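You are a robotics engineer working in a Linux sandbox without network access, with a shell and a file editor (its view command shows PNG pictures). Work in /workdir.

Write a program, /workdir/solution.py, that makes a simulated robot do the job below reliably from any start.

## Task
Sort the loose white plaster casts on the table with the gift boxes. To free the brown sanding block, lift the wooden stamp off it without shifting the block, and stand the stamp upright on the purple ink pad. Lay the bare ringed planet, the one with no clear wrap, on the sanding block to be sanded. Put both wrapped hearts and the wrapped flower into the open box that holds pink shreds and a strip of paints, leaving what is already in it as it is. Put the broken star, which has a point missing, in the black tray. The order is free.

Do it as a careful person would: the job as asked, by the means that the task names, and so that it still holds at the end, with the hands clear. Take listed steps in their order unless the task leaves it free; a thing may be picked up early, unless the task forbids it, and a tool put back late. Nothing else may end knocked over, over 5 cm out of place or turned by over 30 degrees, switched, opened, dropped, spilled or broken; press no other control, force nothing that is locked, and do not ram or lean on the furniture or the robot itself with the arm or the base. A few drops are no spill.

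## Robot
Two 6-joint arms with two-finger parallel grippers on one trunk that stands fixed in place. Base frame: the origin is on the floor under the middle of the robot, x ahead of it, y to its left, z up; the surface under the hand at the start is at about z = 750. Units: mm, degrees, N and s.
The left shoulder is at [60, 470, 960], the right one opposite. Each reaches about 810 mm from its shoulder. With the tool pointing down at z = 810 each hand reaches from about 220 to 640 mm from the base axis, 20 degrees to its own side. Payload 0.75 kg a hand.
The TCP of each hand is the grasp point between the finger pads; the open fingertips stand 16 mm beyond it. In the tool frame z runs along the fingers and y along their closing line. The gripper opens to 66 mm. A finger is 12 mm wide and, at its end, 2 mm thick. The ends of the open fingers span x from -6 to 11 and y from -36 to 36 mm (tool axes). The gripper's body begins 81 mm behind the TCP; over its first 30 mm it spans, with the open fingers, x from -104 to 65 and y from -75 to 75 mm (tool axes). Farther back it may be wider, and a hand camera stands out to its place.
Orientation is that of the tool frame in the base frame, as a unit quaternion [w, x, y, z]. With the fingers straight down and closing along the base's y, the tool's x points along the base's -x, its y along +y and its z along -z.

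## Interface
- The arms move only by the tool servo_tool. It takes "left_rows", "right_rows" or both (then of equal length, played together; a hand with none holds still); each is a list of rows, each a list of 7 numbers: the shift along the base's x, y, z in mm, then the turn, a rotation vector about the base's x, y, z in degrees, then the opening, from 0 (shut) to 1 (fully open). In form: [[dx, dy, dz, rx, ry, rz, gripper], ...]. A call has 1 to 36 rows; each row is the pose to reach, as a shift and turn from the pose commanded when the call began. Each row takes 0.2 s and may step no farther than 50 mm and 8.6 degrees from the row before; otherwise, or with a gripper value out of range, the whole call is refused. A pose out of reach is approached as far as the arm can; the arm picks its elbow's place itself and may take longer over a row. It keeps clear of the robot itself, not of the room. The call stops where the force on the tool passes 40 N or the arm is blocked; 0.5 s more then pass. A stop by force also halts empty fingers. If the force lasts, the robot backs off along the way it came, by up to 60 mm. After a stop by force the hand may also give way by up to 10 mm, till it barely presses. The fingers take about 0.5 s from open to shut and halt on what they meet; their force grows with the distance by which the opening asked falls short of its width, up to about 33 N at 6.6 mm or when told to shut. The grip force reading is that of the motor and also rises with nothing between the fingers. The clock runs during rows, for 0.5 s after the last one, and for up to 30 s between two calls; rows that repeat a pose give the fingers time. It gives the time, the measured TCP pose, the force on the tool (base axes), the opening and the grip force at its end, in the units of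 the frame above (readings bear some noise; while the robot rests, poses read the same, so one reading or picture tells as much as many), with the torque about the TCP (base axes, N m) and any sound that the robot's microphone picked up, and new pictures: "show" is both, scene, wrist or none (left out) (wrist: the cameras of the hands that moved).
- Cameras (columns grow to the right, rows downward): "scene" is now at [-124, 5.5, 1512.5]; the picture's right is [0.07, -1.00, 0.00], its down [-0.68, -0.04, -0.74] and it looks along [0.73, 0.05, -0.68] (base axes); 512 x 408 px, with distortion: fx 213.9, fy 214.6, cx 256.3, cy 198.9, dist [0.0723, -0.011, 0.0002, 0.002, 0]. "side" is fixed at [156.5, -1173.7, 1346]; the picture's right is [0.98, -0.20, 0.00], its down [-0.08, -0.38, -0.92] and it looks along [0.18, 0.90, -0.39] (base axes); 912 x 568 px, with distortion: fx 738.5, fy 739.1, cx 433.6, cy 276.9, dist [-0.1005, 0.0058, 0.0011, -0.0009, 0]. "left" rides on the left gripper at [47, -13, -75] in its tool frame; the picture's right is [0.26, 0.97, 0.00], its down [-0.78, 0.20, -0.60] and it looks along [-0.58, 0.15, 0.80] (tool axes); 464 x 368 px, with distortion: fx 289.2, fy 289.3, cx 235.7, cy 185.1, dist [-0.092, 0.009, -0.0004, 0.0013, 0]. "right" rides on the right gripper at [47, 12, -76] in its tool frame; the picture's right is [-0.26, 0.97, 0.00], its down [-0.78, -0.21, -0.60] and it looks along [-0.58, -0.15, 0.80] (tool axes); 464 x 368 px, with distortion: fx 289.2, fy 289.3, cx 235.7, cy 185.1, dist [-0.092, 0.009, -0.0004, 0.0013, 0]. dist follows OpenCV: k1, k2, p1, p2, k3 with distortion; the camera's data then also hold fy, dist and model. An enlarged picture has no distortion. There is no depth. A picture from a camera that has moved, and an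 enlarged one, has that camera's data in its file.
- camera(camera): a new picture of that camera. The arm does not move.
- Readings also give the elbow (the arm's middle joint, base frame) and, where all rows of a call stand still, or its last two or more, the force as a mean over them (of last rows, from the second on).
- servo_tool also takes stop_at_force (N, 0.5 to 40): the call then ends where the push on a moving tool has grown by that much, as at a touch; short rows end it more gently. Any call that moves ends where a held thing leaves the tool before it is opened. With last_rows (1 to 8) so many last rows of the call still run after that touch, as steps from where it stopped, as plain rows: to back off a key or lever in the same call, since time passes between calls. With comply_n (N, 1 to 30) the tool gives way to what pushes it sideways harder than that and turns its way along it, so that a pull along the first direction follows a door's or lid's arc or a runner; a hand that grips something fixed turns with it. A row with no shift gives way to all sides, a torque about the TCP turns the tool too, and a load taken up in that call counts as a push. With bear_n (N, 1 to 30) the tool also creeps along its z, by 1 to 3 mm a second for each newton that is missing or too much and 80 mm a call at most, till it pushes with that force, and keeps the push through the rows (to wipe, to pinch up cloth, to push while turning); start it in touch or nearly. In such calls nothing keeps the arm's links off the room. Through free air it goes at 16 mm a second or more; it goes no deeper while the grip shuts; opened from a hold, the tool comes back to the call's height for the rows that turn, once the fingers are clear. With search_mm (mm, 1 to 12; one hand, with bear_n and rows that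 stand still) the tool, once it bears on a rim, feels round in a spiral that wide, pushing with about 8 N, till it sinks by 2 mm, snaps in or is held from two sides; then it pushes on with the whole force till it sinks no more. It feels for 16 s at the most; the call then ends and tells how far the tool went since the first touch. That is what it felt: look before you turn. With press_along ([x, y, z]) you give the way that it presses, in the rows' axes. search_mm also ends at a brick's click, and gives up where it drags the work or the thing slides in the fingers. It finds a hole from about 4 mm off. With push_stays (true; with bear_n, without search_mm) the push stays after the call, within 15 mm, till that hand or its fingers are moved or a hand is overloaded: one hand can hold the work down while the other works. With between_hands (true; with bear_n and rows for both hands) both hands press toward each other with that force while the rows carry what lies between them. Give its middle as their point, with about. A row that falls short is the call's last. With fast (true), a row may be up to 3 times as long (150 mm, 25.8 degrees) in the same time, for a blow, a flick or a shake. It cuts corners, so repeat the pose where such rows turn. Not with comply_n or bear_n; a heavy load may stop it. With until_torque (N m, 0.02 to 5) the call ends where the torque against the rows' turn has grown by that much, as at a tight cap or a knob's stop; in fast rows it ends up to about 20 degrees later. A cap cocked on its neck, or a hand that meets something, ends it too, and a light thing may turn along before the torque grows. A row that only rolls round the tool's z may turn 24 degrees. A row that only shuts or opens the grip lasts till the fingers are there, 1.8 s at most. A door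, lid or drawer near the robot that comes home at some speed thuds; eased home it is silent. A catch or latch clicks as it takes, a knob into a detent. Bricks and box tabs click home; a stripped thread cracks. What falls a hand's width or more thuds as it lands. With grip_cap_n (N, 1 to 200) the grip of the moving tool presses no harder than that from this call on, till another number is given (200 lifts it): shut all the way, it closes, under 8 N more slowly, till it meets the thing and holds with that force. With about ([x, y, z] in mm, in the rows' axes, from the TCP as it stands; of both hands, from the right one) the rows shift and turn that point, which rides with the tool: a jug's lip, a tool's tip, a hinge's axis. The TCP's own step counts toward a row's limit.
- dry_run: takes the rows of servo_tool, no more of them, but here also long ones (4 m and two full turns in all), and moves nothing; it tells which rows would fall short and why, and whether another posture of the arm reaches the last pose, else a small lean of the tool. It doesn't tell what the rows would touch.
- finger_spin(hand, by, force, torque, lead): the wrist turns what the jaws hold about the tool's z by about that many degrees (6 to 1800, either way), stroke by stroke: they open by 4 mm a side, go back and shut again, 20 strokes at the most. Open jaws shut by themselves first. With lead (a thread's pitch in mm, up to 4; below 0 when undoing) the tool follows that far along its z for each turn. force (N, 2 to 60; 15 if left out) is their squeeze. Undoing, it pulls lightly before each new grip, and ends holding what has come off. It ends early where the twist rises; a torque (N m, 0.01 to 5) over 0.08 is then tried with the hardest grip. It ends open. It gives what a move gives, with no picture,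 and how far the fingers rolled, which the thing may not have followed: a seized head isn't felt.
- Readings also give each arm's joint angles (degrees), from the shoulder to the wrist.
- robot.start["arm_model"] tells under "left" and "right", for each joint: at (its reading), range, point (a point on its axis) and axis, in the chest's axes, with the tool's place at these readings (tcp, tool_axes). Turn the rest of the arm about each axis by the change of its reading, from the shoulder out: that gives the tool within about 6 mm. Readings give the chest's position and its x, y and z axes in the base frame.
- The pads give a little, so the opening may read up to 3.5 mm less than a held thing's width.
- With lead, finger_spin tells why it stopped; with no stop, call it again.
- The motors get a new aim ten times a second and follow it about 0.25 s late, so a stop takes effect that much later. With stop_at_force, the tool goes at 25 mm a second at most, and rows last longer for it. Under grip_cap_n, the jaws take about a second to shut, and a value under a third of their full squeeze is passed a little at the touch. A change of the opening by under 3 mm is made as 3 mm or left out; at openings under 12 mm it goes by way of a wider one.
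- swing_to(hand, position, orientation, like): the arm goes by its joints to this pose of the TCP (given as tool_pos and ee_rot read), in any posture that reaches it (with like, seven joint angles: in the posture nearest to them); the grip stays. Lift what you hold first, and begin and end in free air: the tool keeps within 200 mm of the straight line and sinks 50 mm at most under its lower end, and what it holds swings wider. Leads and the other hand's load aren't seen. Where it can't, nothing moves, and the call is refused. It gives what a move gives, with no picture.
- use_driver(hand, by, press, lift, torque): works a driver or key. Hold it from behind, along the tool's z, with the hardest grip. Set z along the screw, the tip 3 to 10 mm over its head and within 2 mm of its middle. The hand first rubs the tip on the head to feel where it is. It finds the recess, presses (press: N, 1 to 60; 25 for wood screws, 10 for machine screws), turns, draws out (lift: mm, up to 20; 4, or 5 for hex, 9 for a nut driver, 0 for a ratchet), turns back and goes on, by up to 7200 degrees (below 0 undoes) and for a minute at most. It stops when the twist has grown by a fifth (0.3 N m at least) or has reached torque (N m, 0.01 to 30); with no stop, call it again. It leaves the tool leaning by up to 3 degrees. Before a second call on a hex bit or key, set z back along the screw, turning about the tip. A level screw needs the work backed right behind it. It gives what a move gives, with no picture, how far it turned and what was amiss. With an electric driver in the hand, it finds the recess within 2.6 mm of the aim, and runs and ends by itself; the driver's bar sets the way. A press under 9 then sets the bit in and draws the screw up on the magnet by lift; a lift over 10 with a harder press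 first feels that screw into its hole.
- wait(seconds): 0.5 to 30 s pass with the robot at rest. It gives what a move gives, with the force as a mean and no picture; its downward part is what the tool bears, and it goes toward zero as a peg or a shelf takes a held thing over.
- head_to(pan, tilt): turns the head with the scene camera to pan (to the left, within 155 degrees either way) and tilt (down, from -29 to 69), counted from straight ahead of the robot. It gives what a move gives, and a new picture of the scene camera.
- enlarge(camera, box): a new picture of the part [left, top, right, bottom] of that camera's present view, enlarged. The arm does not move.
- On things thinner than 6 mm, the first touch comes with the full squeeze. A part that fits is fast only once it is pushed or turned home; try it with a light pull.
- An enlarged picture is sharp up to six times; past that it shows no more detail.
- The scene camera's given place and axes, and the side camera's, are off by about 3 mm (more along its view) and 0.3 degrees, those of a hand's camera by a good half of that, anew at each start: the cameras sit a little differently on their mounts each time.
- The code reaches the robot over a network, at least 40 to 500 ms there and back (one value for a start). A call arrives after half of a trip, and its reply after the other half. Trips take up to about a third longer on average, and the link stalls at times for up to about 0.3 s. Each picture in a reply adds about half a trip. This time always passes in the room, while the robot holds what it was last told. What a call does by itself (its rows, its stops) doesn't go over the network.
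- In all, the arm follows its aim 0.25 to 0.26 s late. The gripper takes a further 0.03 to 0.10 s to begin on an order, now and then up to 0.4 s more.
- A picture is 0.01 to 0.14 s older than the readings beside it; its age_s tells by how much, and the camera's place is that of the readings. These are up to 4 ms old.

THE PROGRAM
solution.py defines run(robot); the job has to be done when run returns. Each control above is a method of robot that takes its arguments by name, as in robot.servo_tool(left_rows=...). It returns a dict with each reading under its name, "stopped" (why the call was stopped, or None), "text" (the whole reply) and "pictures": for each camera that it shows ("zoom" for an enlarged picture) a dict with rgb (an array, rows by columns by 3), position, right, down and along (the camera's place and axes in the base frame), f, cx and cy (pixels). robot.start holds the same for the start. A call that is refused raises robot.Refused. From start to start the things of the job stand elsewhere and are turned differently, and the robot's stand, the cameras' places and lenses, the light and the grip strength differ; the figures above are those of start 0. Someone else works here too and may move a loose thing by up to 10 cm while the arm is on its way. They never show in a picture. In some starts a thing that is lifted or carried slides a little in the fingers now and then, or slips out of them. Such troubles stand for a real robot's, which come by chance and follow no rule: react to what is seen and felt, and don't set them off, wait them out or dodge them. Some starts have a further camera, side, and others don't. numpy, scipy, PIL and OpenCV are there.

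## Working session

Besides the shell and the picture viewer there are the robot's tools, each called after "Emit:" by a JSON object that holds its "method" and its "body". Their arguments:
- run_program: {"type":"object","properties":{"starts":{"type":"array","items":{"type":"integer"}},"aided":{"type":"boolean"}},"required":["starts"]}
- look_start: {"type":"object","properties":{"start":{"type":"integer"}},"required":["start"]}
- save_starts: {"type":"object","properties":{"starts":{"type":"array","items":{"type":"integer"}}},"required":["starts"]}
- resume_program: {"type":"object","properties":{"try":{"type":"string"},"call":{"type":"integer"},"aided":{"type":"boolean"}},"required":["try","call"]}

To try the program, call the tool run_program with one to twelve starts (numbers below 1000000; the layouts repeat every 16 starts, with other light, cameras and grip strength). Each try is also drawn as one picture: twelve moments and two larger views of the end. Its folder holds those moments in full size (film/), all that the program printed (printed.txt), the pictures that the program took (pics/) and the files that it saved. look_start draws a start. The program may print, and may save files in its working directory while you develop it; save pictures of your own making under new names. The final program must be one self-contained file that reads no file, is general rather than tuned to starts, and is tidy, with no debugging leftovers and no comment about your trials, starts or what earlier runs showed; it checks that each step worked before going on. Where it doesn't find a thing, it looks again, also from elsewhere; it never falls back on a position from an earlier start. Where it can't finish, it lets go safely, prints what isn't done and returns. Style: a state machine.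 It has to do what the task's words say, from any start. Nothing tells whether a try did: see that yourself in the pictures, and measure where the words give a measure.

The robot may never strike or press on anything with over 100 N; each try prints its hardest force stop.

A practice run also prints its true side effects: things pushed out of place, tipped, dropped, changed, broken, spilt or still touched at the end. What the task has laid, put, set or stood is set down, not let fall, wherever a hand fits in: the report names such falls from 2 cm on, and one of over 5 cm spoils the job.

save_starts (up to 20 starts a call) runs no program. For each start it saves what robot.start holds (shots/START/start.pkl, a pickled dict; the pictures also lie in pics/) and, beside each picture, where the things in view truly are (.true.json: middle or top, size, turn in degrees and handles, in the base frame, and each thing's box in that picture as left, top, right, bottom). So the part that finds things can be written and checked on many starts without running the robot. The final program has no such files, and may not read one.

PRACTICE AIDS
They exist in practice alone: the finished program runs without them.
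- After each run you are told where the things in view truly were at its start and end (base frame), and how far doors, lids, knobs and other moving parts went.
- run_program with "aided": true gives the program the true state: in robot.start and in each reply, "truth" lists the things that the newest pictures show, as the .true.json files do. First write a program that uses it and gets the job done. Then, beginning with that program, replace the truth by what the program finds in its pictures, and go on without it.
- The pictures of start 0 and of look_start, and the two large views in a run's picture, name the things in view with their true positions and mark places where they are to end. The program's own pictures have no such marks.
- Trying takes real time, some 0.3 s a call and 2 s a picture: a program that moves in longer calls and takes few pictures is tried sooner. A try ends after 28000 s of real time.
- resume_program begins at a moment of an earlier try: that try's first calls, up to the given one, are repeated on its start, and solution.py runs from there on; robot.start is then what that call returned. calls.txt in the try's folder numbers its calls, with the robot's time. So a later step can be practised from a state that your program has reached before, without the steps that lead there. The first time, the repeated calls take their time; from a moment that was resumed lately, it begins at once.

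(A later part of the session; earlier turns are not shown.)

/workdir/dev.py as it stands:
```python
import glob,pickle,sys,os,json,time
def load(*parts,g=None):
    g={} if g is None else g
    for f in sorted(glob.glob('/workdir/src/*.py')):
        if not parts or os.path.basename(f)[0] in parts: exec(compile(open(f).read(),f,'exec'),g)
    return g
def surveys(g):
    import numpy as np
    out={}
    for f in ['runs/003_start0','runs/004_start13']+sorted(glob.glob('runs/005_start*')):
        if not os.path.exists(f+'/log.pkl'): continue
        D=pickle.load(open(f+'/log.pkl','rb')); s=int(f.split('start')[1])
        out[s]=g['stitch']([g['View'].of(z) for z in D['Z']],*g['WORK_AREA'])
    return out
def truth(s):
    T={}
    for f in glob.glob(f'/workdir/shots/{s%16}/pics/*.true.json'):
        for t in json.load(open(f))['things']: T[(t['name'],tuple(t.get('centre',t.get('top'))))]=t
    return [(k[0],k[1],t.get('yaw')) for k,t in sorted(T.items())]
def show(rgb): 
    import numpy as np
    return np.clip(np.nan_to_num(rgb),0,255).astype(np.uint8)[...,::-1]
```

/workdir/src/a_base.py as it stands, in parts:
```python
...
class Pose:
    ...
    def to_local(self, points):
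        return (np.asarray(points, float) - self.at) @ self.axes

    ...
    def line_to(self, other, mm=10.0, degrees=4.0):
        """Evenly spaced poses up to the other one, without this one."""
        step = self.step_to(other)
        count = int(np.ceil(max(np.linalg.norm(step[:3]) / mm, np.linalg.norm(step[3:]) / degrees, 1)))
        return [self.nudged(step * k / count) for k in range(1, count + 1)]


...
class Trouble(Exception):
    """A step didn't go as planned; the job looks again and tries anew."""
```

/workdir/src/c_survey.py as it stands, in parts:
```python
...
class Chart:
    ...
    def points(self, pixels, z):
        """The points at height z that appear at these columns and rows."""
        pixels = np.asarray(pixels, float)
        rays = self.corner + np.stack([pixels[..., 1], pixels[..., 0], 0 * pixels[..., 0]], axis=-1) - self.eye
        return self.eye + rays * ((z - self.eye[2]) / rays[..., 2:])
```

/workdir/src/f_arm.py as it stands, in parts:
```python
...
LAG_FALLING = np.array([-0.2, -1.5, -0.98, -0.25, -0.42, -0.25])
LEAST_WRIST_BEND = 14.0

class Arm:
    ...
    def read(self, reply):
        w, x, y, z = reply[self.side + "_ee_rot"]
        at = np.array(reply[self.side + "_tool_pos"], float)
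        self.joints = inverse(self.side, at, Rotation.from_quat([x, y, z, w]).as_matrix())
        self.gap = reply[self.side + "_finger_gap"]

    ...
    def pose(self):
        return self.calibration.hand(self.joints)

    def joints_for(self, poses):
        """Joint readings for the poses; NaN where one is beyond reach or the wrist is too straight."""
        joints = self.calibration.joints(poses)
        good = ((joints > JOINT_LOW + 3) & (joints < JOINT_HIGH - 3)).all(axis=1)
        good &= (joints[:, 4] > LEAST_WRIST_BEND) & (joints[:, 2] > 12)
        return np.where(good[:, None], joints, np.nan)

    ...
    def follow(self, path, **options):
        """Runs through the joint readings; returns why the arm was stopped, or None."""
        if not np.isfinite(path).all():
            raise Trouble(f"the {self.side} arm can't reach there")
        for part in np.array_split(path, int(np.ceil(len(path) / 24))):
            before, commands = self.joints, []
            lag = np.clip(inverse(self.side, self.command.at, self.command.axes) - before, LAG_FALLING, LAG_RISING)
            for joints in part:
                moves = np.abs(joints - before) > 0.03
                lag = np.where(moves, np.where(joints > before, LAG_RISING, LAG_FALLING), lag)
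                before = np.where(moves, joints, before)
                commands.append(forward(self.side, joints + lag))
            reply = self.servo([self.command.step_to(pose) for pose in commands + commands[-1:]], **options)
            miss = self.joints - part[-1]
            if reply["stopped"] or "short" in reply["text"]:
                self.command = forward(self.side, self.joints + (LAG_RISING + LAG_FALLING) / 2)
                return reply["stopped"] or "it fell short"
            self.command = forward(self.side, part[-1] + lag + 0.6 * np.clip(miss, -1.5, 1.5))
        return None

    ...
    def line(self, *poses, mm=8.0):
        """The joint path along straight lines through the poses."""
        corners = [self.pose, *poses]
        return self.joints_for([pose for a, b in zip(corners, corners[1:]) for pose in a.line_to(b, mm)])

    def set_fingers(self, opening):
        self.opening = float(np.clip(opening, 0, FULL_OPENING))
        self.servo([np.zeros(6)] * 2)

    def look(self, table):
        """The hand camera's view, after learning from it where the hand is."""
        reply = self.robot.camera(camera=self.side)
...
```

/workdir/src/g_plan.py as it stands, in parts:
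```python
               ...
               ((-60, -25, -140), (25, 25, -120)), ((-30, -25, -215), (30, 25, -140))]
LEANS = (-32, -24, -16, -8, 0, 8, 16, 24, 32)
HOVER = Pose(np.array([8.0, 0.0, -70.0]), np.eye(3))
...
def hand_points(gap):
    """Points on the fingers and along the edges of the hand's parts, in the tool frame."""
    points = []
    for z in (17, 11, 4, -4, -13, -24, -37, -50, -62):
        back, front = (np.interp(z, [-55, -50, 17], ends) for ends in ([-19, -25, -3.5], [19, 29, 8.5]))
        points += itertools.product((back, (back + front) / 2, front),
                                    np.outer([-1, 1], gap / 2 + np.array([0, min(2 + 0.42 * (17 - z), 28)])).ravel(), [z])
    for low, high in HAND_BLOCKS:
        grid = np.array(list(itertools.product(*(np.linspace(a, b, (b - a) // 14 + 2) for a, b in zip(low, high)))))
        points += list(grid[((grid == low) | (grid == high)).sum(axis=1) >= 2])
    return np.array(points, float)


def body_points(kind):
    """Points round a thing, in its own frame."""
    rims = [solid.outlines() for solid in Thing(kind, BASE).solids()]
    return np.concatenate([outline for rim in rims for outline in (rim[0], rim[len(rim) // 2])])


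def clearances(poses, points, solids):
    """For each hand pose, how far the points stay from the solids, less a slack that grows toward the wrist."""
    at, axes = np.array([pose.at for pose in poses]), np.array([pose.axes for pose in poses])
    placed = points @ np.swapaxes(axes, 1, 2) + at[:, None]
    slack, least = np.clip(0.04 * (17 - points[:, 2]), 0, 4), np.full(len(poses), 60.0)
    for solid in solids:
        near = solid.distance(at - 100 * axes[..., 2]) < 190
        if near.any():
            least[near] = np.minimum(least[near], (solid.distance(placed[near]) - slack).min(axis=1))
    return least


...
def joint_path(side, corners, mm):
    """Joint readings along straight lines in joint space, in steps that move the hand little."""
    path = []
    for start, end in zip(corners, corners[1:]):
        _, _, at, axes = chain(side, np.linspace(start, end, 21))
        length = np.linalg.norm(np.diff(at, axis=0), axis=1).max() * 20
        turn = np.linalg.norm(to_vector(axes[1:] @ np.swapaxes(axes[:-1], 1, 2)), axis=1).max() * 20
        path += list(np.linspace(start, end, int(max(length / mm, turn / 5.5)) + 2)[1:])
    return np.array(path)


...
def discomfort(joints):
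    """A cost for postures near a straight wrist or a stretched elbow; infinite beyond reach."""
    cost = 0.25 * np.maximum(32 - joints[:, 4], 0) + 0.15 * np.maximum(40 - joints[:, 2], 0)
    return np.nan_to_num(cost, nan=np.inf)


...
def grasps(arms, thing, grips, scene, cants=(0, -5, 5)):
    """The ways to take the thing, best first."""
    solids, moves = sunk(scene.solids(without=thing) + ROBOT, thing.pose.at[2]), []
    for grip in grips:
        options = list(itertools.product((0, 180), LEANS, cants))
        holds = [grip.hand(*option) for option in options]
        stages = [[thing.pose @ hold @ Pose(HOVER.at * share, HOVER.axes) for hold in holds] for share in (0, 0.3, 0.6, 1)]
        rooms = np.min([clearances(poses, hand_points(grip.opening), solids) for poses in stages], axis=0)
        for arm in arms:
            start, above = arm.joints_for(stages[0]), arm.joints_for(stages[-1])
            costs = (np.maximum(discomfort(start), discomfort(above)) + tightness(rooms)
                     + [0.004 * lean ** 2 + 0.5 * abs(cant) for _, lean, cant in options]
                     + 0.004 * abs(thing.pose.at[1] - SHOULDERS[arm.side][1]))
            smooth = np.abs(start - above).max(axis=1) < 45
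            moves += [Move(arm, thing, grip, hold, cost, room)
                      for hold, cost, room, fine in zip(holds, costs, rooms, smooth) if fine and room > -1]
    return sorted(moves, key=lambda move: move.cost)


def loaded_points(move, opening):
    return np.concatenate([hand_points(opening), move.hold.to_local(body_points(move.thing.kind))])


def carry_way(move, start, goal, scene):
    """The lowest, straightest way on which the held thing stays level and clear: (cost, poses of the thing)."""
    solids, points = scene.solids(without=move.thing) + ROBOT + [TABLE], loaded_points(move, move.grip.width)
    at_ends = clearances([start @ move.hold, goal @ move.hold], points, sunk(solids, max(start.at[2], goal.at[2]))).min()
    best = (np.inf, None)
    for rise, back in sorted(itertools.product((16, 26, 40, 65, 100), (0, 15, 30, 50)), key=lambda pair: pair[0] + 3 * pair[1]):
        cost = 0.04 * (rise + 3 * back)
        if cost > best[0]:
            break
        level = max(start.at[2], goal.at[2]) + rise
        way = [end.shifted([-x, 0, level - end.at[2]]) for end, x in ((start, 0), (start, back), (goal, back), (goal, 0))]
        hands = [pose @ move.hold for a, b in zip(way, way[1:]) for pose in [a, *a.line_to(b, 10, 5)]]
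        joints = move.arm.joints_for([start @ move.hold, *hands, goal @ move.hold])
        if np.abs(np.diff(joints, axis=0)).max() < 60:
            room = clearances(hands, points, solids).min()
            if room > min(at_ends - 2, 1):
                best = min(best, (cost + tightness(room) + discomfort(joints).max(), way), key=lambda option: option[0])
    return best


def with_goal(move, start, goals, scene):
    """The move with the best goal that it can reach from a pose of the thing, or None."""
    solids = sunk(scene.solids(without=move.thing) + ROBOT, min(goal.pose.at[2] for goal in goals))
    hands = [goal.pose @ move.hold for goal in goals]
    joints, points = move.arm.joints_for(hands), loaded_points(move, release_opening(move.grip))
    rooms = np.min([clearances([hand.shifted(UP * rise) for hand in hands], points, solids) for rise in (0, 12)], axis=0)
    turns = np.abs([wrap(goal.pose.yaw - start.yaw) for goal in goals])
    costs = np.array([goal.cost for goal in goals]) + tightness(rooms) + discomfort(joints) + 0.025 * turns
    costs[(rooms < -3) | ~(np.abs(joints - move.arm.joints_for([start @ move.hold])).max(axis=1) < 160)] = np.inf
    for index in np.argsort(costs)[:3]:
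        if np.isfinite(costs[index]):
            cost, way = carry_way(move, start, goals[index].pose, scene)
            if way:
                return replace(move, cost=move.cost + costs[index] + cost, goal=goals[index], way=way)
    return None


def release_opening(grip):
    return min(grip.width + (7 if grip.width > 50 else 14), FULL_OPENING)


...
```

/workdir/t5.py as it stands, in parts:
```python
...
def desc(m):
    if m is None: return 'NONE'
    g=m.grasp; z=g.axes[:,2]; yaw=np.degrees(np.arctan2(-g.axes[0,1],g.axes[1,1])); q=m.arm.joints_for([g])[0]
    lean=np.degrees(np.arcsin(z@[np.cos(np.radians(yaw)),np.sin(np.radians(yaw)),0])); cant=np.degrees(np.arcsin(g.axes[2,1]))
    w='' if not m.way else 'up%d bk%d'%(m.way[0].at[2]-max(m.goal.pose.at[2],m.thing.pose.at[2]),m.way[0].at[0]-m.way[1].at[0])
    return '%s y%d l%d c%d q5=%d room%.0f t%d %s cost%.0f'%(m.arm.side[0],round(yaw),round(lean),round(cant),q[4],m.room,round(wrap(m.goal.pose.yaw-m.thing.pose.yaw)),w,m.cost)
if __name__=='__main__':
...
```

```bash
cd /workdir; python3 - <<'E'
p='src/g_plan.py'; s=open(p).read()
s=s.replace("LEANS = (-32, -24, -16, -8, 0, 8, 16, 24, 32)","LEANS = range(-40, 41, 8)")
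s=s.replace('''    """Points on the fingers and along the edges of the hand's parts, in the tool frame."""''','''    """Points on the fingers and the edges of the hand's parts, in the tool frame, each with a slack."""''')
s=s.replace("    return np.array(points, float)\n","    return np.c_[points, np.clip(0.04 * (17 - np.array(points)[:, 2]), 0, 4)]\n")
s=s.replace('''how far the points stay from the solids, less a slack that grows toward the wrist."""''','''how far the points stay from the solids, less their slack."""''')
s=s.replace('''    placed = points @ np.swapaxes(axes, 1, 2) + at[:, None]
    slack, least = np.clip(0.04 * (17 - points[:, 2]), 0, 4), np.full(len(poses), 60.0)
''','''    placed = points[:, :3] @ np.swapaxes(axes, 1, 2) + at[:, None]
    slack, least = points[:, 3], np.full(len(poses), 60.0)
''')
s=s.replace('''def loaded_points(move, opening):
    return np.concatenate([hand_points(opening), move.hold.to_local(body_points(move.thing.kind))])
''','''def loaded_points(move, opening, slack=0.0):
    body = move.hold.to_local(body_points(move.thing.kind))
    return np.r_[hand_points(opening), np.c_[body, np.full(len(body), slack)]]
''')
s=s.replace("loaded_points(move, release_opening(move.grip))","loaded_points(move, release_opening(move.grip), slack=-6.0)")
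s=s.replace("int(max(length / mm, turn / 5.5)) + 2","int(max(length / mm, turn / 5.5, np.abs(end - start).max() / JOINT_STEP)) + 2")
s=s.replace("np.abs(start - above).max(axis=1) < 45","np.abs(start - above).max(axis=1) < 70")
s=s.replace("0.25 * np.maximum(32 - joints[:, 4], 0)","0.012 * np.maximum(35 - joints[:, 4], 0) ** 2")
s=s.replace('''        hands = [pose @ move.hold for a, b in zip(way, way[1:]) for pose in [a, *a.line_to(b, 10, 5)]]
        joints = move.arm.joints_for([start @ move.hold, *hands, goal @ move.hold])
        if np.abs(np.diff(joints, axis=0)).max() < 60:
''','''        hands = [pose @ move.hold for a, b in zip(way, way[1:]) for pose in [a, *a.line_to(b, 10, 5)]]
        joints = move.arm.joints_for([pose @ move.hold for pose in start.line_to(way[0])] + hands
                                     + [pose @ move.hold for pose in way[-1].line_to(goal)])
        if np.abs(np.diff(joints, axis=0)).max() < 35:
''')
s=s.replace("    costs[(rooms < -3) | ~(np.abs(joints - move.arm.joints_for([start @ move.hold])).max(axis=1) < 160)] = np.inf\n    for index in np.argsort(costs)[:3]:","    swings = np.abs(joints - move.arm.joints_for([start @ move.hold])).max(axis=1)\n    costs = np.where((rooms > -2) & (swings < 170), costs + 0.01 * swings, np.inf)\n    for index in np.argsort(costs)[:4]:")
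s=s.replace("+ 0.025 * turns","+ 0.015 * turns")
open(p,'w').write(s)
p='src/f_arm.py'; s=open(p).read()
s=s.replace("LEAST_WRIST_BEND = 14.0","LEAST_WRIST_BEND = 9.0\nJOINT_STEP = 7.0")
s=s.replace('''        corners = [self.pose, *poses]
        return self.joints_for([pose for a, b in zip(corners, corners[1:]) for pose in a.line_to(b, mm)])
''','''        corners = [self.pose, *poses]
        path = [self.joints]
        for joints in self.calibration.joints([pose for a, b in zip(corners, corners[1:]) for pose in a.line_to(b, mm)]):
            step = np.abs(joints - path[-1]).max()
            if not step < 60:
                raise Trouble(f"the {self.side} arm can't follow a straight line there")
            path += list(np.linspace(path[-1], joints, int(step / JOINT_STEP) + 2)[1:])
        return np.array(path[1:])
''')
s=s.replace('''        if not np.isfinite(path).all():
            raise Trouble(f"the {self.side} arm can't reach there")
''','')
open(p,'w').write(s)
p='t5.py'; s=open(p).read()
s=s.replace("    return '%s y%d","    qq=m.arm.joints_for([m.goal.pose@m.hold])[0]; w+=' q4=%d>%d,%d g%s'%(q[3],qq[3],qq[4],m.goal.slot)\n    return '%s y%d")
open(p,'w').write(s)
E
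python3 t5.py 0 1 2 3 4 5 6 7 > v/p1.txt 2>&1 & python3 t5.py 8 9 10 11 12 13 14 15 > v/p2.txt 2>&1; wait; cat v/p1.txt v/p2.txt
```

```text
0 19s heart: l y-136 l-16 c0 q5=69 room6 t-10 up100 bk15 q4=16>26,37 g64.0 cost21 r30 | lower: l y43 l32 c0 q5=21 room14 t-50 up100 bk0 q4=120>60,30 g-64.0 cost23 r27 | heart: l y145 l-8 c0 q5=19 room9 t-50 up100 bk15 q4=-10>-9,35 g0.0 cost32 r29
1 15s heart: r y44 l24 c5 q5=24 room11 t-10 up26 bk50 q4=10>-9,60 g64.0 cost29 r19 | lower: l y-125 l-16 c0 q5=32 room16 t-70 up100 bk0 q4=30>14,50 g-64.0 cost13 r28 | heart: l y-133 l8 c5 q5=36 room3 t-10 up100 bk15 q4=-15>-10,53 g0.0 cost36 r29
2 15s heart: l y-136 l-16 c0 q5=80 room6 t-10 up65 bk30 q4=15>24,42 g64.0 cost21 r34 | lower: l y-155 l-8 c0 q5=19 room15 t-50 up100 bk0 q4=10>6,42 g-64.0 cost17 r32 | heart: l y-33 l32 c-5 q5=23 room7 t-50 up40 bk15 q4=-150>-64,29 g0.0 cost48 r32
3 12s heart: r y44 l24 c5 q5=21 room11 t-10 up100 bk15 q4=18>-10,46 g64.0 cost27 r17 | lower: l y-138 l-16 c0 q5=32 room23 t-60 up100 bk0 q4=29>13,57 g-64.0 cost13 r30 | heart: l y156 l-8 c0 q5=32 room13 t-20 up100 bk0 q4=3>2,54 g0.0 cost28 r41
4 16s heart: r y44 l24 c5 q5=24 room11 t-10 up26 bk50 q4=10>-9,60 g64.0 cost29 r19 | lower: l y-158 l-16 c0 q5=20 room16 t-40 up100 bk0 q4=30>14,49 g-64.0 cost17 r34 | heart: l y-50 l8 c0 q5=27 room12 t-90 up100 bk15 q4=-6>-9,60 g0.0 cost21 r14
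5 14s heart: r y-136 l-16 c0 q5=29 room6 t-10 up65 bk30 q4=-7>-11,70 g64.0 cost24 r43 | lower: l y-104 l-16 c0 q5=33 room15 t-90 up100 bk0 q4=27>18,47 g-64.0 cost13 r24 | heart: NONE r
6 12s heart: l y-136 l-16 c0 q5=75 room6 t-10 up100 bk15 q4=15>24,41 g64.0 cost21 r33 | lower: l y-92 l-24 c5 q5=26 room13 t-90 up100 bk0 q4=64>39,32 g-64.0 cost21 r23 | heart: l y-133 l16 c5 q5=29 room2 t0 up100 bk15 q4=-35>-26,36 g0.0 cost39 r30
7 12s heart: r y44 l24 c5 q5=24 room11 t-10 up26 bk50 q4=10>-9,60 g64.0 cost29 r19 | lower: l y64 l16 c-5 q5=37 room8 t-70 up40 bk30 q4=27>13,47 g-64.0 cost18 r19 | heart: NONE r
8 14s heart: r y-136 l-24 c5 q5=34 room11 t0 up65 bk15 q4=-11>-14,48 g-64.0 cost31 r42 | lower: l y-156 l-16 c0 q5=23 room17 t0 up26 bk15 q4=22>20,46 g64.0 cost13 r30 | heart: l y-139 l0 c0 q5=42 room12 t-70 up100 bk15 q4=0>0,60 g0.0 cost22 r29
9 15s heart: r y44 l32 c5 q5=17 room11 t-10 up65 bk30 q4=22>-14,50 g64.0 cost32 r19 | lower: l y-149 l-16 c0 q5=30 room27 t-50 up100 bk0 q4=26>11,52 g-64.0 cost13 r30 | heart: l y135 l-24 c5 q5=19 room11 t-40 up100 bk15 q4=-42>-29,43 g0.0 cost40 r28
10 17s heart: l y-136 l-16 c5 q5=76 room7 t-20 up65 bk30 q4=17>24,32 g64.0 cost27 r33 | lower: l y-126 l-16 c0 q5=22 room10 t-70 up100 bk0 q4=32>15,37 g-64.0 cost18 r28 | heart: l y61 l24 c-5 q5=27 room13 t-10 up40 bk30 q4=53>30,55 g0.0 cost33 r19
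11 15s heart: r y-136 l-16 c5 q5=40 room7 t0 up100 bk0 q4=-12>-12,55 g-64.0 cost29 r44 | lower: l y-140 l-8 c-5 q5=29 room22 t-20 up26 bk15 q4=19>12,49 g64.0 cost12 r30 | heart: l y-103 l0 c0 q5=32 room10 t-110 up100 bk15 q4=0>0,51 g0.0 cost28 r22
12 14s heart: l y-136 l-16 c5 q5=80 room7 t-20 up65 bk30 q4=16>27,36 g64.0 cost28 rNOROUTE | lower: l y-117 l-16 c0 q5=28 room10 t-70 up100 bk0 q4=34>20,43 g-64.0 cost14 r26 | heart: NONE r
13 15s heart: l y-136 l-16 c5 q5=76 room7 t-20 up65 bk30 q4=17>24,32 g64.0 cost27 r33 | lower: l y68 l16 c0 q5=33 room10 t-90 up40 bk15 q4=29>13,36 g-64.0 cost13 r18 | heart: NONE r
14 19s heart: l y-136 l-16 c0 q5=66 room6 t-10 up100 bk15 q4=16>27,37 g64.0 cost21 r30 | lower: l y-106 l-24 c5 q5=23 room13 t-80 up100 bk0 q4=77>46,25 g-64.0 cost20 r26 | heart: l y70 l0 c0 q5=22 room17 t-30 up100 bk15 q4=0>0,39 g0.0 cost25 r17
15 14s heart: l y-136 l-16 c5 q5=76 room7 t-20 up65 bk30 q4=17>24,32 g64.0 cost27 r33 | lower: l y-149 l0 c5 q5=29 room17 t-30 up100 bk0 q4=-8>-4,50 g-64.0 cost13 r31 | heart: NONE r
```

```bash
cd /workdir; ls; wc -l src/*; cat src/a_base.py src/b_kin.py src/c_survey.py
```

```text
V13.pkl
an1.py
an2.py
an3.py
an4.py
an5.py
an6.py
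cal.pkl
dev.py
devlib.py
exp1.py
exp2.py
exp3.py
m1.py
m2.py
m3.py
mont.py
pics
reg0.py
runs
shots
solution.py
src
start0
t1.py
t2.py
t3.py
t4.py
t5.py
t6.py
tab.py
v
  158 src/a_base.py
   51 src/b_kin.py
   72 src/c_survey.py
  150 src/d_things.py
  204 src/e_find.py
  198 src/f_arm.py
  233 src/g_plan.py
 1066 total
"""Sorts plaster casts on a table with two soft, roughly calibrated arms.

The head camera maps the table and finds the things by their outlines. Each
hand learns where it truly is by matching its own pictures to that map. Every
grasp and carry is planned against a model of the hand and of what stands
around it. A state machine (class Job) runs the steps and checks each of them.

Units are mm and degrees, in the robot's base frame unless noted.
"""
import itertools
from dataclasses import dataclass, field, replace

import cv2
import numpy as np
from scipy.spatial.transform import Rotation

TABLE_Z = 750.0
UP = np.array([0.0, 0.0, 1.0])


# --------------------------------------------------------------------------
# Geometry
# --------------------------------------------------------------------------

def turn_about(axis, degrees):
    """Rotation matrices about the x (0), y (1) or z (2) axis."""
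    angle = np.radians(degrees)
    i, j = (axis + 1) % 3, (axis + 2) % 3
    out = np.zeros(np.shape(angle) + (3, 3))
    out[..., axis, axis] = 1.0
    out[..., i, i] = out[..., j, j] = np.cos(angle)
    out[..., j, i] = np.sin(angle)
    out[..., i, j] = -np.sin(angle)
    return out


def from_vector(degrees):
    return Rotation.from_rotvec(degrees, degrees=True).as_matrix()


def to_vector(matrix):
    return Rotation.from_matrix(matrix).as_rotvec(degrees=True)


def wrap(degrees, period=360.0):
    return (degrees + period / 2) % period - period / 2


def unit(vectors):
    return vectors / (np.linalg.norm(vectors, axis=-1, keepdims=True) + 1e-9)


@dataclass(frozen=True)
class Pose:
    """A place and an orientation (its columns are the frame's axes)."""
    at: np.ndarray
    axes: np.ndarray

    @staticmethod
    def level(x, y, z, yaw):
        return Pose(np.array([x, y, z], float), turn_about(2, yaw))

    @property
    def yaw(self):
        return float(np.degrees(np.arctan2(self.axes[1, 0], self.axes[0, 0])))

    def __matmul__(self, other):
        return Pose(self.at + self.axes @ other.at, self.axes @ other.axes)

    def inverse(self):
        return Pose(-self.axes.T @ self.at, self.axes.T)

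    def to_base(self, points):
        return np.asarray(points, float) @ self.axes.T + self.at

    def to_local(self, points):
        return (np.asarray(points, float) - self.at) @ self.axes

    def shifted(self, shift):
        return Pose(self.at + shift, self.axes)

    def nudged(self, step):
        """Shifted by step[:3] and turned by the rotation vector step[3:]."""
        return Pose(self.at + step[:3], from_vector(step[3:]) @ self.axes)

    def step_to(self, other):
        return np.r_[other.at - self.at, to_vector(other.axes @ self.axes.T)]

    def line_to(self, other, mm=10.0, degrees=4.0):
        """Evenly spaced poses up to the other one, without this one."""
        step = self.step_to(other)
        count = int(np.ceil(max(np.linalg.norm(step[:3]) / mm, np.linalg.norm(step[3:]) / degrees, 1)))
        return [self.nudged(step * k / count) for k in range(1, count + 1)]


@dataclass(frozen=True)
class View:
    """A picture with its camera; the pose's axes are right, down and along."""
    rgb: np.ndarray
    pose: Pose
    focal: np.ndarray
    centre: np.ndarray
    dist: np.ndarray

    @staticmethod
    def of(picture):
        axes = np.stack([picture["right"], picture["down"], picture["along"]], axis=1)
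        return View(picture["rgb"],
                    Pose(np.array(picture["position"], float), Rotation.from_matrix(axes).as_matrix()),
                    np.array([picture["f"], picture.get("fy", picture["f"])]),
                    np.array([picture["cx"], picture["cy"]]),
                    np.array(picture.get("dist", np.zeros(5)), float))

    def project(self, points):
        """Pixels of points; those far outside the field of view get -9999."""
        local = self.pose.to_local(points)
        depth = np.maximum(local[..., 2], 1e-3)
        x, y = local[..., 0] / depth, local[..., 1] / depth
        r2 = x * x + y * y
        k1, k2, p1, p2 = self.dist[:4]
        scale = 1 + k1 * r2 + k2 * r2 * r2
        bent = np.stack([x * scale + 2 * p1 * x * y + p2 * (r2 + 2 * x * x),
                         y * scale + p1 * (r2 + 2 * y * y) + 2 * p2 * x * y], axis=-1)
        return np.where(r2[..., None] < 2.5, bent * self.focal + self.centre, -9999.0)

    def shows(self, pixels, border=2):
        height, width = self.rgb.shape[:2]
        return ((pixels >= border) & (pixels < [width - border, height - border])).all(axis=-1)

    def on_plane(self, pixels, z):
        """Where the rays through the pixels meet the level plane at height z."""
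        matrix = np.array([[self.focal[0], 0, self.centre[0]], [0, self.focal[1], self.centre[1]], [0, 0, 1]])
        flat = cv2.undistortPoints(np.asarray(pixels, float).reshape(-1, 1, 2), matrix, self.dist)[:, 0]
        rays = np.c_[flat, np.ones(len(flat))] @ self.pose.axes.T
        points = self.pose.at + rays * ((z - self.pose.at[2]) / rays[:, 2:])
        return points.reshape(np.shape(pixels)[:-1] + (3,))


def sample(image, pixels):
    """The image's values at an array of pixels, interpolated."""
    flat = np.asarray(pixels, np.float32).reshape(-1, 2)
    grid = np.pad(flat, ((0, -len(flat) % 512), (0, 0))).reshape(-1, 512, 2)
    values = cv2.remap(image, grid, None, cv2.INTER_LINEAR, borderMode=cv2.BORDER_REPLICATE)
    return values.reshape((-1,) + image.shape[2:])[:len(flat)].reshape(np.shape(pixels)[:-1] + image.shape[2:])


def blur(image, sigma):
    return cv2.GaussianBlur(image, (0, 0), sigma)


def disc(radius):
    return cv2.getStructuringElement(cv2.MORPH_ELLIPSE, (2 * radius + 1, 2 * radius + 1))


class Trouble(Exception):
    """A step didn't go as planned; the job looks again and tries anew."""


# --------------------------------------------------------------------------
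# Arm kinematics: waist, shoulder, elbow, forearm roll, wrist pitch, hand spin
# --------------------------------------------------------------------------

UPPER_ARM, ELBOW_BEND, FOREARM, WRIST_TO_TCP = 305.85, 11.22, 300.0, 200.0
SHOULDERS = {"left": np.array([60.0, 470.0, 960.0]), "right": np.array([60.0, -470.0, 960.0])}
JOINT_LOW = np.array([-175.0, -104.0, 2.0, -175.0, -105.0, -175.0])
JOINT_HIGH = np.array([175.0, 70.0, 178.0, 175.0, 126.0, 175.0])
WRIST_TO_TOOL = turn_about(1, 90.0)


def chain(side, joints):
    """Elbow, wrist, TCP and tool axes for an array of joint angles."""
    q = np.asarray(joints, float)
    waist = turn_about(2, q[..., 0])
    elbow = SHOULDERS[side] + (waist @ turn_about(1, q[..., 1] + ELBOW_BEND))[..., 2] * UPPER_ARM
    forearm = waist @ turn_about(1, q[..., 1] + q[..., 2] - 90.0)
    wrist = elbow + forearm[..., 0] * FOREARM
    axes = forearm @ turn_about(0, q[..., 3]) @ turn_about(1, q[..., 4]) @ turn_about(0, q[..., 5]) @ WRIST_TO_TOOL
    return elbow, wrist, wrist + axes[..., 2] * WRIST_TO_TCP, axes


def forward(side, joints):
    return Pose(*chain(side, joints)[2:])


def inverse(side, at, axes):
    """Joint angles (elbow up, wrist bent down) for arrays of poses; NaN beyond reach."""
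    wrist = at - axes[..., 2] * WRIST_TO_TCP - SHOULDERS[side]
    waist = np.degrees(np.arctan2(wrist[..., 1], wrist[..., 0]))
    out, height = np.hypot(wrist[..., 0], wrist[..., 1]), wrist[..., 2]
    span = np.hypot(out, height)
    cosine = (UPPER_ARM ** 2 + span ** 2 - FOREARM ** 2) / (2 * UPPER_ARM * span)
    rise = np.arctan2(height, out) + np.arccos(np.where(np.abs(cosine) < 1, cosine, np.nan))
    slope = np.degrees(np.arctan2(height - UPPER_ARM * np.sin(rise), out - UPPER_ARM * np.cos(rise)))
    shoulder = 90.0 - np.degrees(rise) - ELBOW_BEND
    rest = np.swapaxes(turn_about(2, waist) @ turn_about(1, -slope), -1, -2) @ axes @ WRIST_TO_TOOL.T
    return np.stack([waist, shoulder, 90.0 - slope - shoulder,
                     np.degrees(np.arctan2(rest[..., 1, 0], -rest[..., 2, 0])),
                     np.degrees(np.arccos(np.clip(rest[..., 0, 0], -1, 1))),
                     np.degrees(np.arctan2(rest[..., 0, 1], rest[..., 0, 2]))], axis=-1)


def hand_axes(yaw, lean=0.0, cant=0.0):
    """Tool axes: fingers down, leaned about their closing line, canted across it, then turned.

    At yaw 0 the fingers close along y and a positive lean tips the hand toward the robot.
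    """
    return turn_about(2, yaw) @ turn_about(0, cant) @ turn_about(1, 180.0 - lean)


# --------------------------------------------------------------------------
# The head camera's survey of the table
# --------------------------------------------------------------------------

HEAD_TILT = 55.0
SURVEY_FOCAL = 1100.0
WORK_AREA = (np.array([200.0, -700.0]), np.array([700.0, 700.0]))


def stitch(tiles, low, high):
    """One picture, without distortion, of a part of the table, from enlarged tiles."""
    frame = View(None, tiles[0].pose, np.full(2, SURVEY_FOCAL), np.zeros(2), np.zeros(5))
    corners = frame.project(list(itertools.product(*zip([*low, TABLE_Z], [*high, TABLE_Z + 120]))))
    centre = -np.floor(corners.min(axis=0))
    width, height = (corners.max(axis=0) + centre).astype(int)
    total, weight = np.zeros((height, width, 3), np.float32), np.zeros((height, width, 1), np.float32)
    for tile in tiles:
        scale = SURVEY_FOCAL / tile.focal
        matrix = np.c_[np.diag(scale), centre - scale * tile.centre]
        inner = np.pad(np.ones(np.subtract(tile.rgb.shape[:2], 4), np.uint8), 2)
        share = cv2.warpAffine(cv2.distanceTransform(inner, cv2.DIST_L1, 3), matrix, (width, height))[..., None] ** 2
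        total += share * cv2.warpAffine(tile.rgb, matrix, (width, height), flags=cv2.INTER_CUBIC)
        weight += share
    picture = np.where(weight > 0, total / np.maximum(weight, 1e-9), np.nan)
    return replace(frame, rgb=picture, centre=centre)


def survey(robot, low, high):
    """A sharp view of the table between two corners; what it doesn't cover is NaN."""
    head = View.of(robot.camera(camera="scene")["pictures"]["scene"])
    size = np.array(head.rgb.shape[1::-1])
    half = size / 2 * head.focal / SURVEY_FOCAL
    xs, ys = np.meshgrid(np.linspace(low[0], high[0], 5), np.linspace(low[1], high[1], 9))
    pixels = np.clip(head.project(np.stack([xs, ys, np.full(xs.shape, TABLE_Z)], axis=-1)), 0, size).reshape(-1, 2)
    first, last = pixels.min(axis=0), pixels.max(axis=0)
    counts = np.ceil((last - first) / (1.9 * half)).astype(int)
    tiles = []
    for index in itertools.product(*map(range, counts)):
        middle = np.clip((first + last) / 2 + (index - (counts - 1) / 2) * 1.9 * half, half, size - half)
        box = np.round(np.r_[middle - half, middle + half]).astype(int).tolist()
        tiles.append(View.of(robot.enlarge(camera="scene", box=box)["pictures"]["zoom"]))
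    return stitch(tiles, low, high)


@dataclass(frozen=True)
class Chart:
    """A view redrawn on a level plane, one pixel a millimetre; rows run along x."""
    rgb: np.ndarray
    seen: np.ndarray
    corner: np.ndarray
    eye: np.ndarray

    @staticmethod
    def of(view, low, high, z):
        corner = np.array([*np.floor(low), z], float)
        rows, columns = np.mgrid[:int(high[0] - low[0]), :int(high[1] - low[1])]
        pixels = view.project(corner + np.stack([rows, columns, 0 * rows], axis=-1))
        rgb = sample(view.rgb.astype(np.float32), pixels)
        seen = view.shows(pixels) & np.isfinite(rgb).all(axis=-1)
        return Chart(np.where(seen[..., None], rgb, np.float32(0)), seen, corner, view.pose.at)

    def pixels(self, points):
        """Column and row at which points of any height appear."""
        rays = np.asarray(points, float) - self.eye
        flat = self.eye + rays * ((self.corner[2] - self.eye[2]) / rays[..., 2:])
        return (flat - self.corner)[..., 1::-1]

    def points(self, pixels, z):
        """The points at height z that appear at these columns and rows."""
        pixels = np.asarray(pixels, float)
        rays = self.corner + np.stack([pixels[..., 1], pixels[..., 0], 0 * pixels[..., 0]], axis=-1) - self.eye
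        return self.eye + rays * ((z - self.eye[2]) / rays[..., 2:])
```

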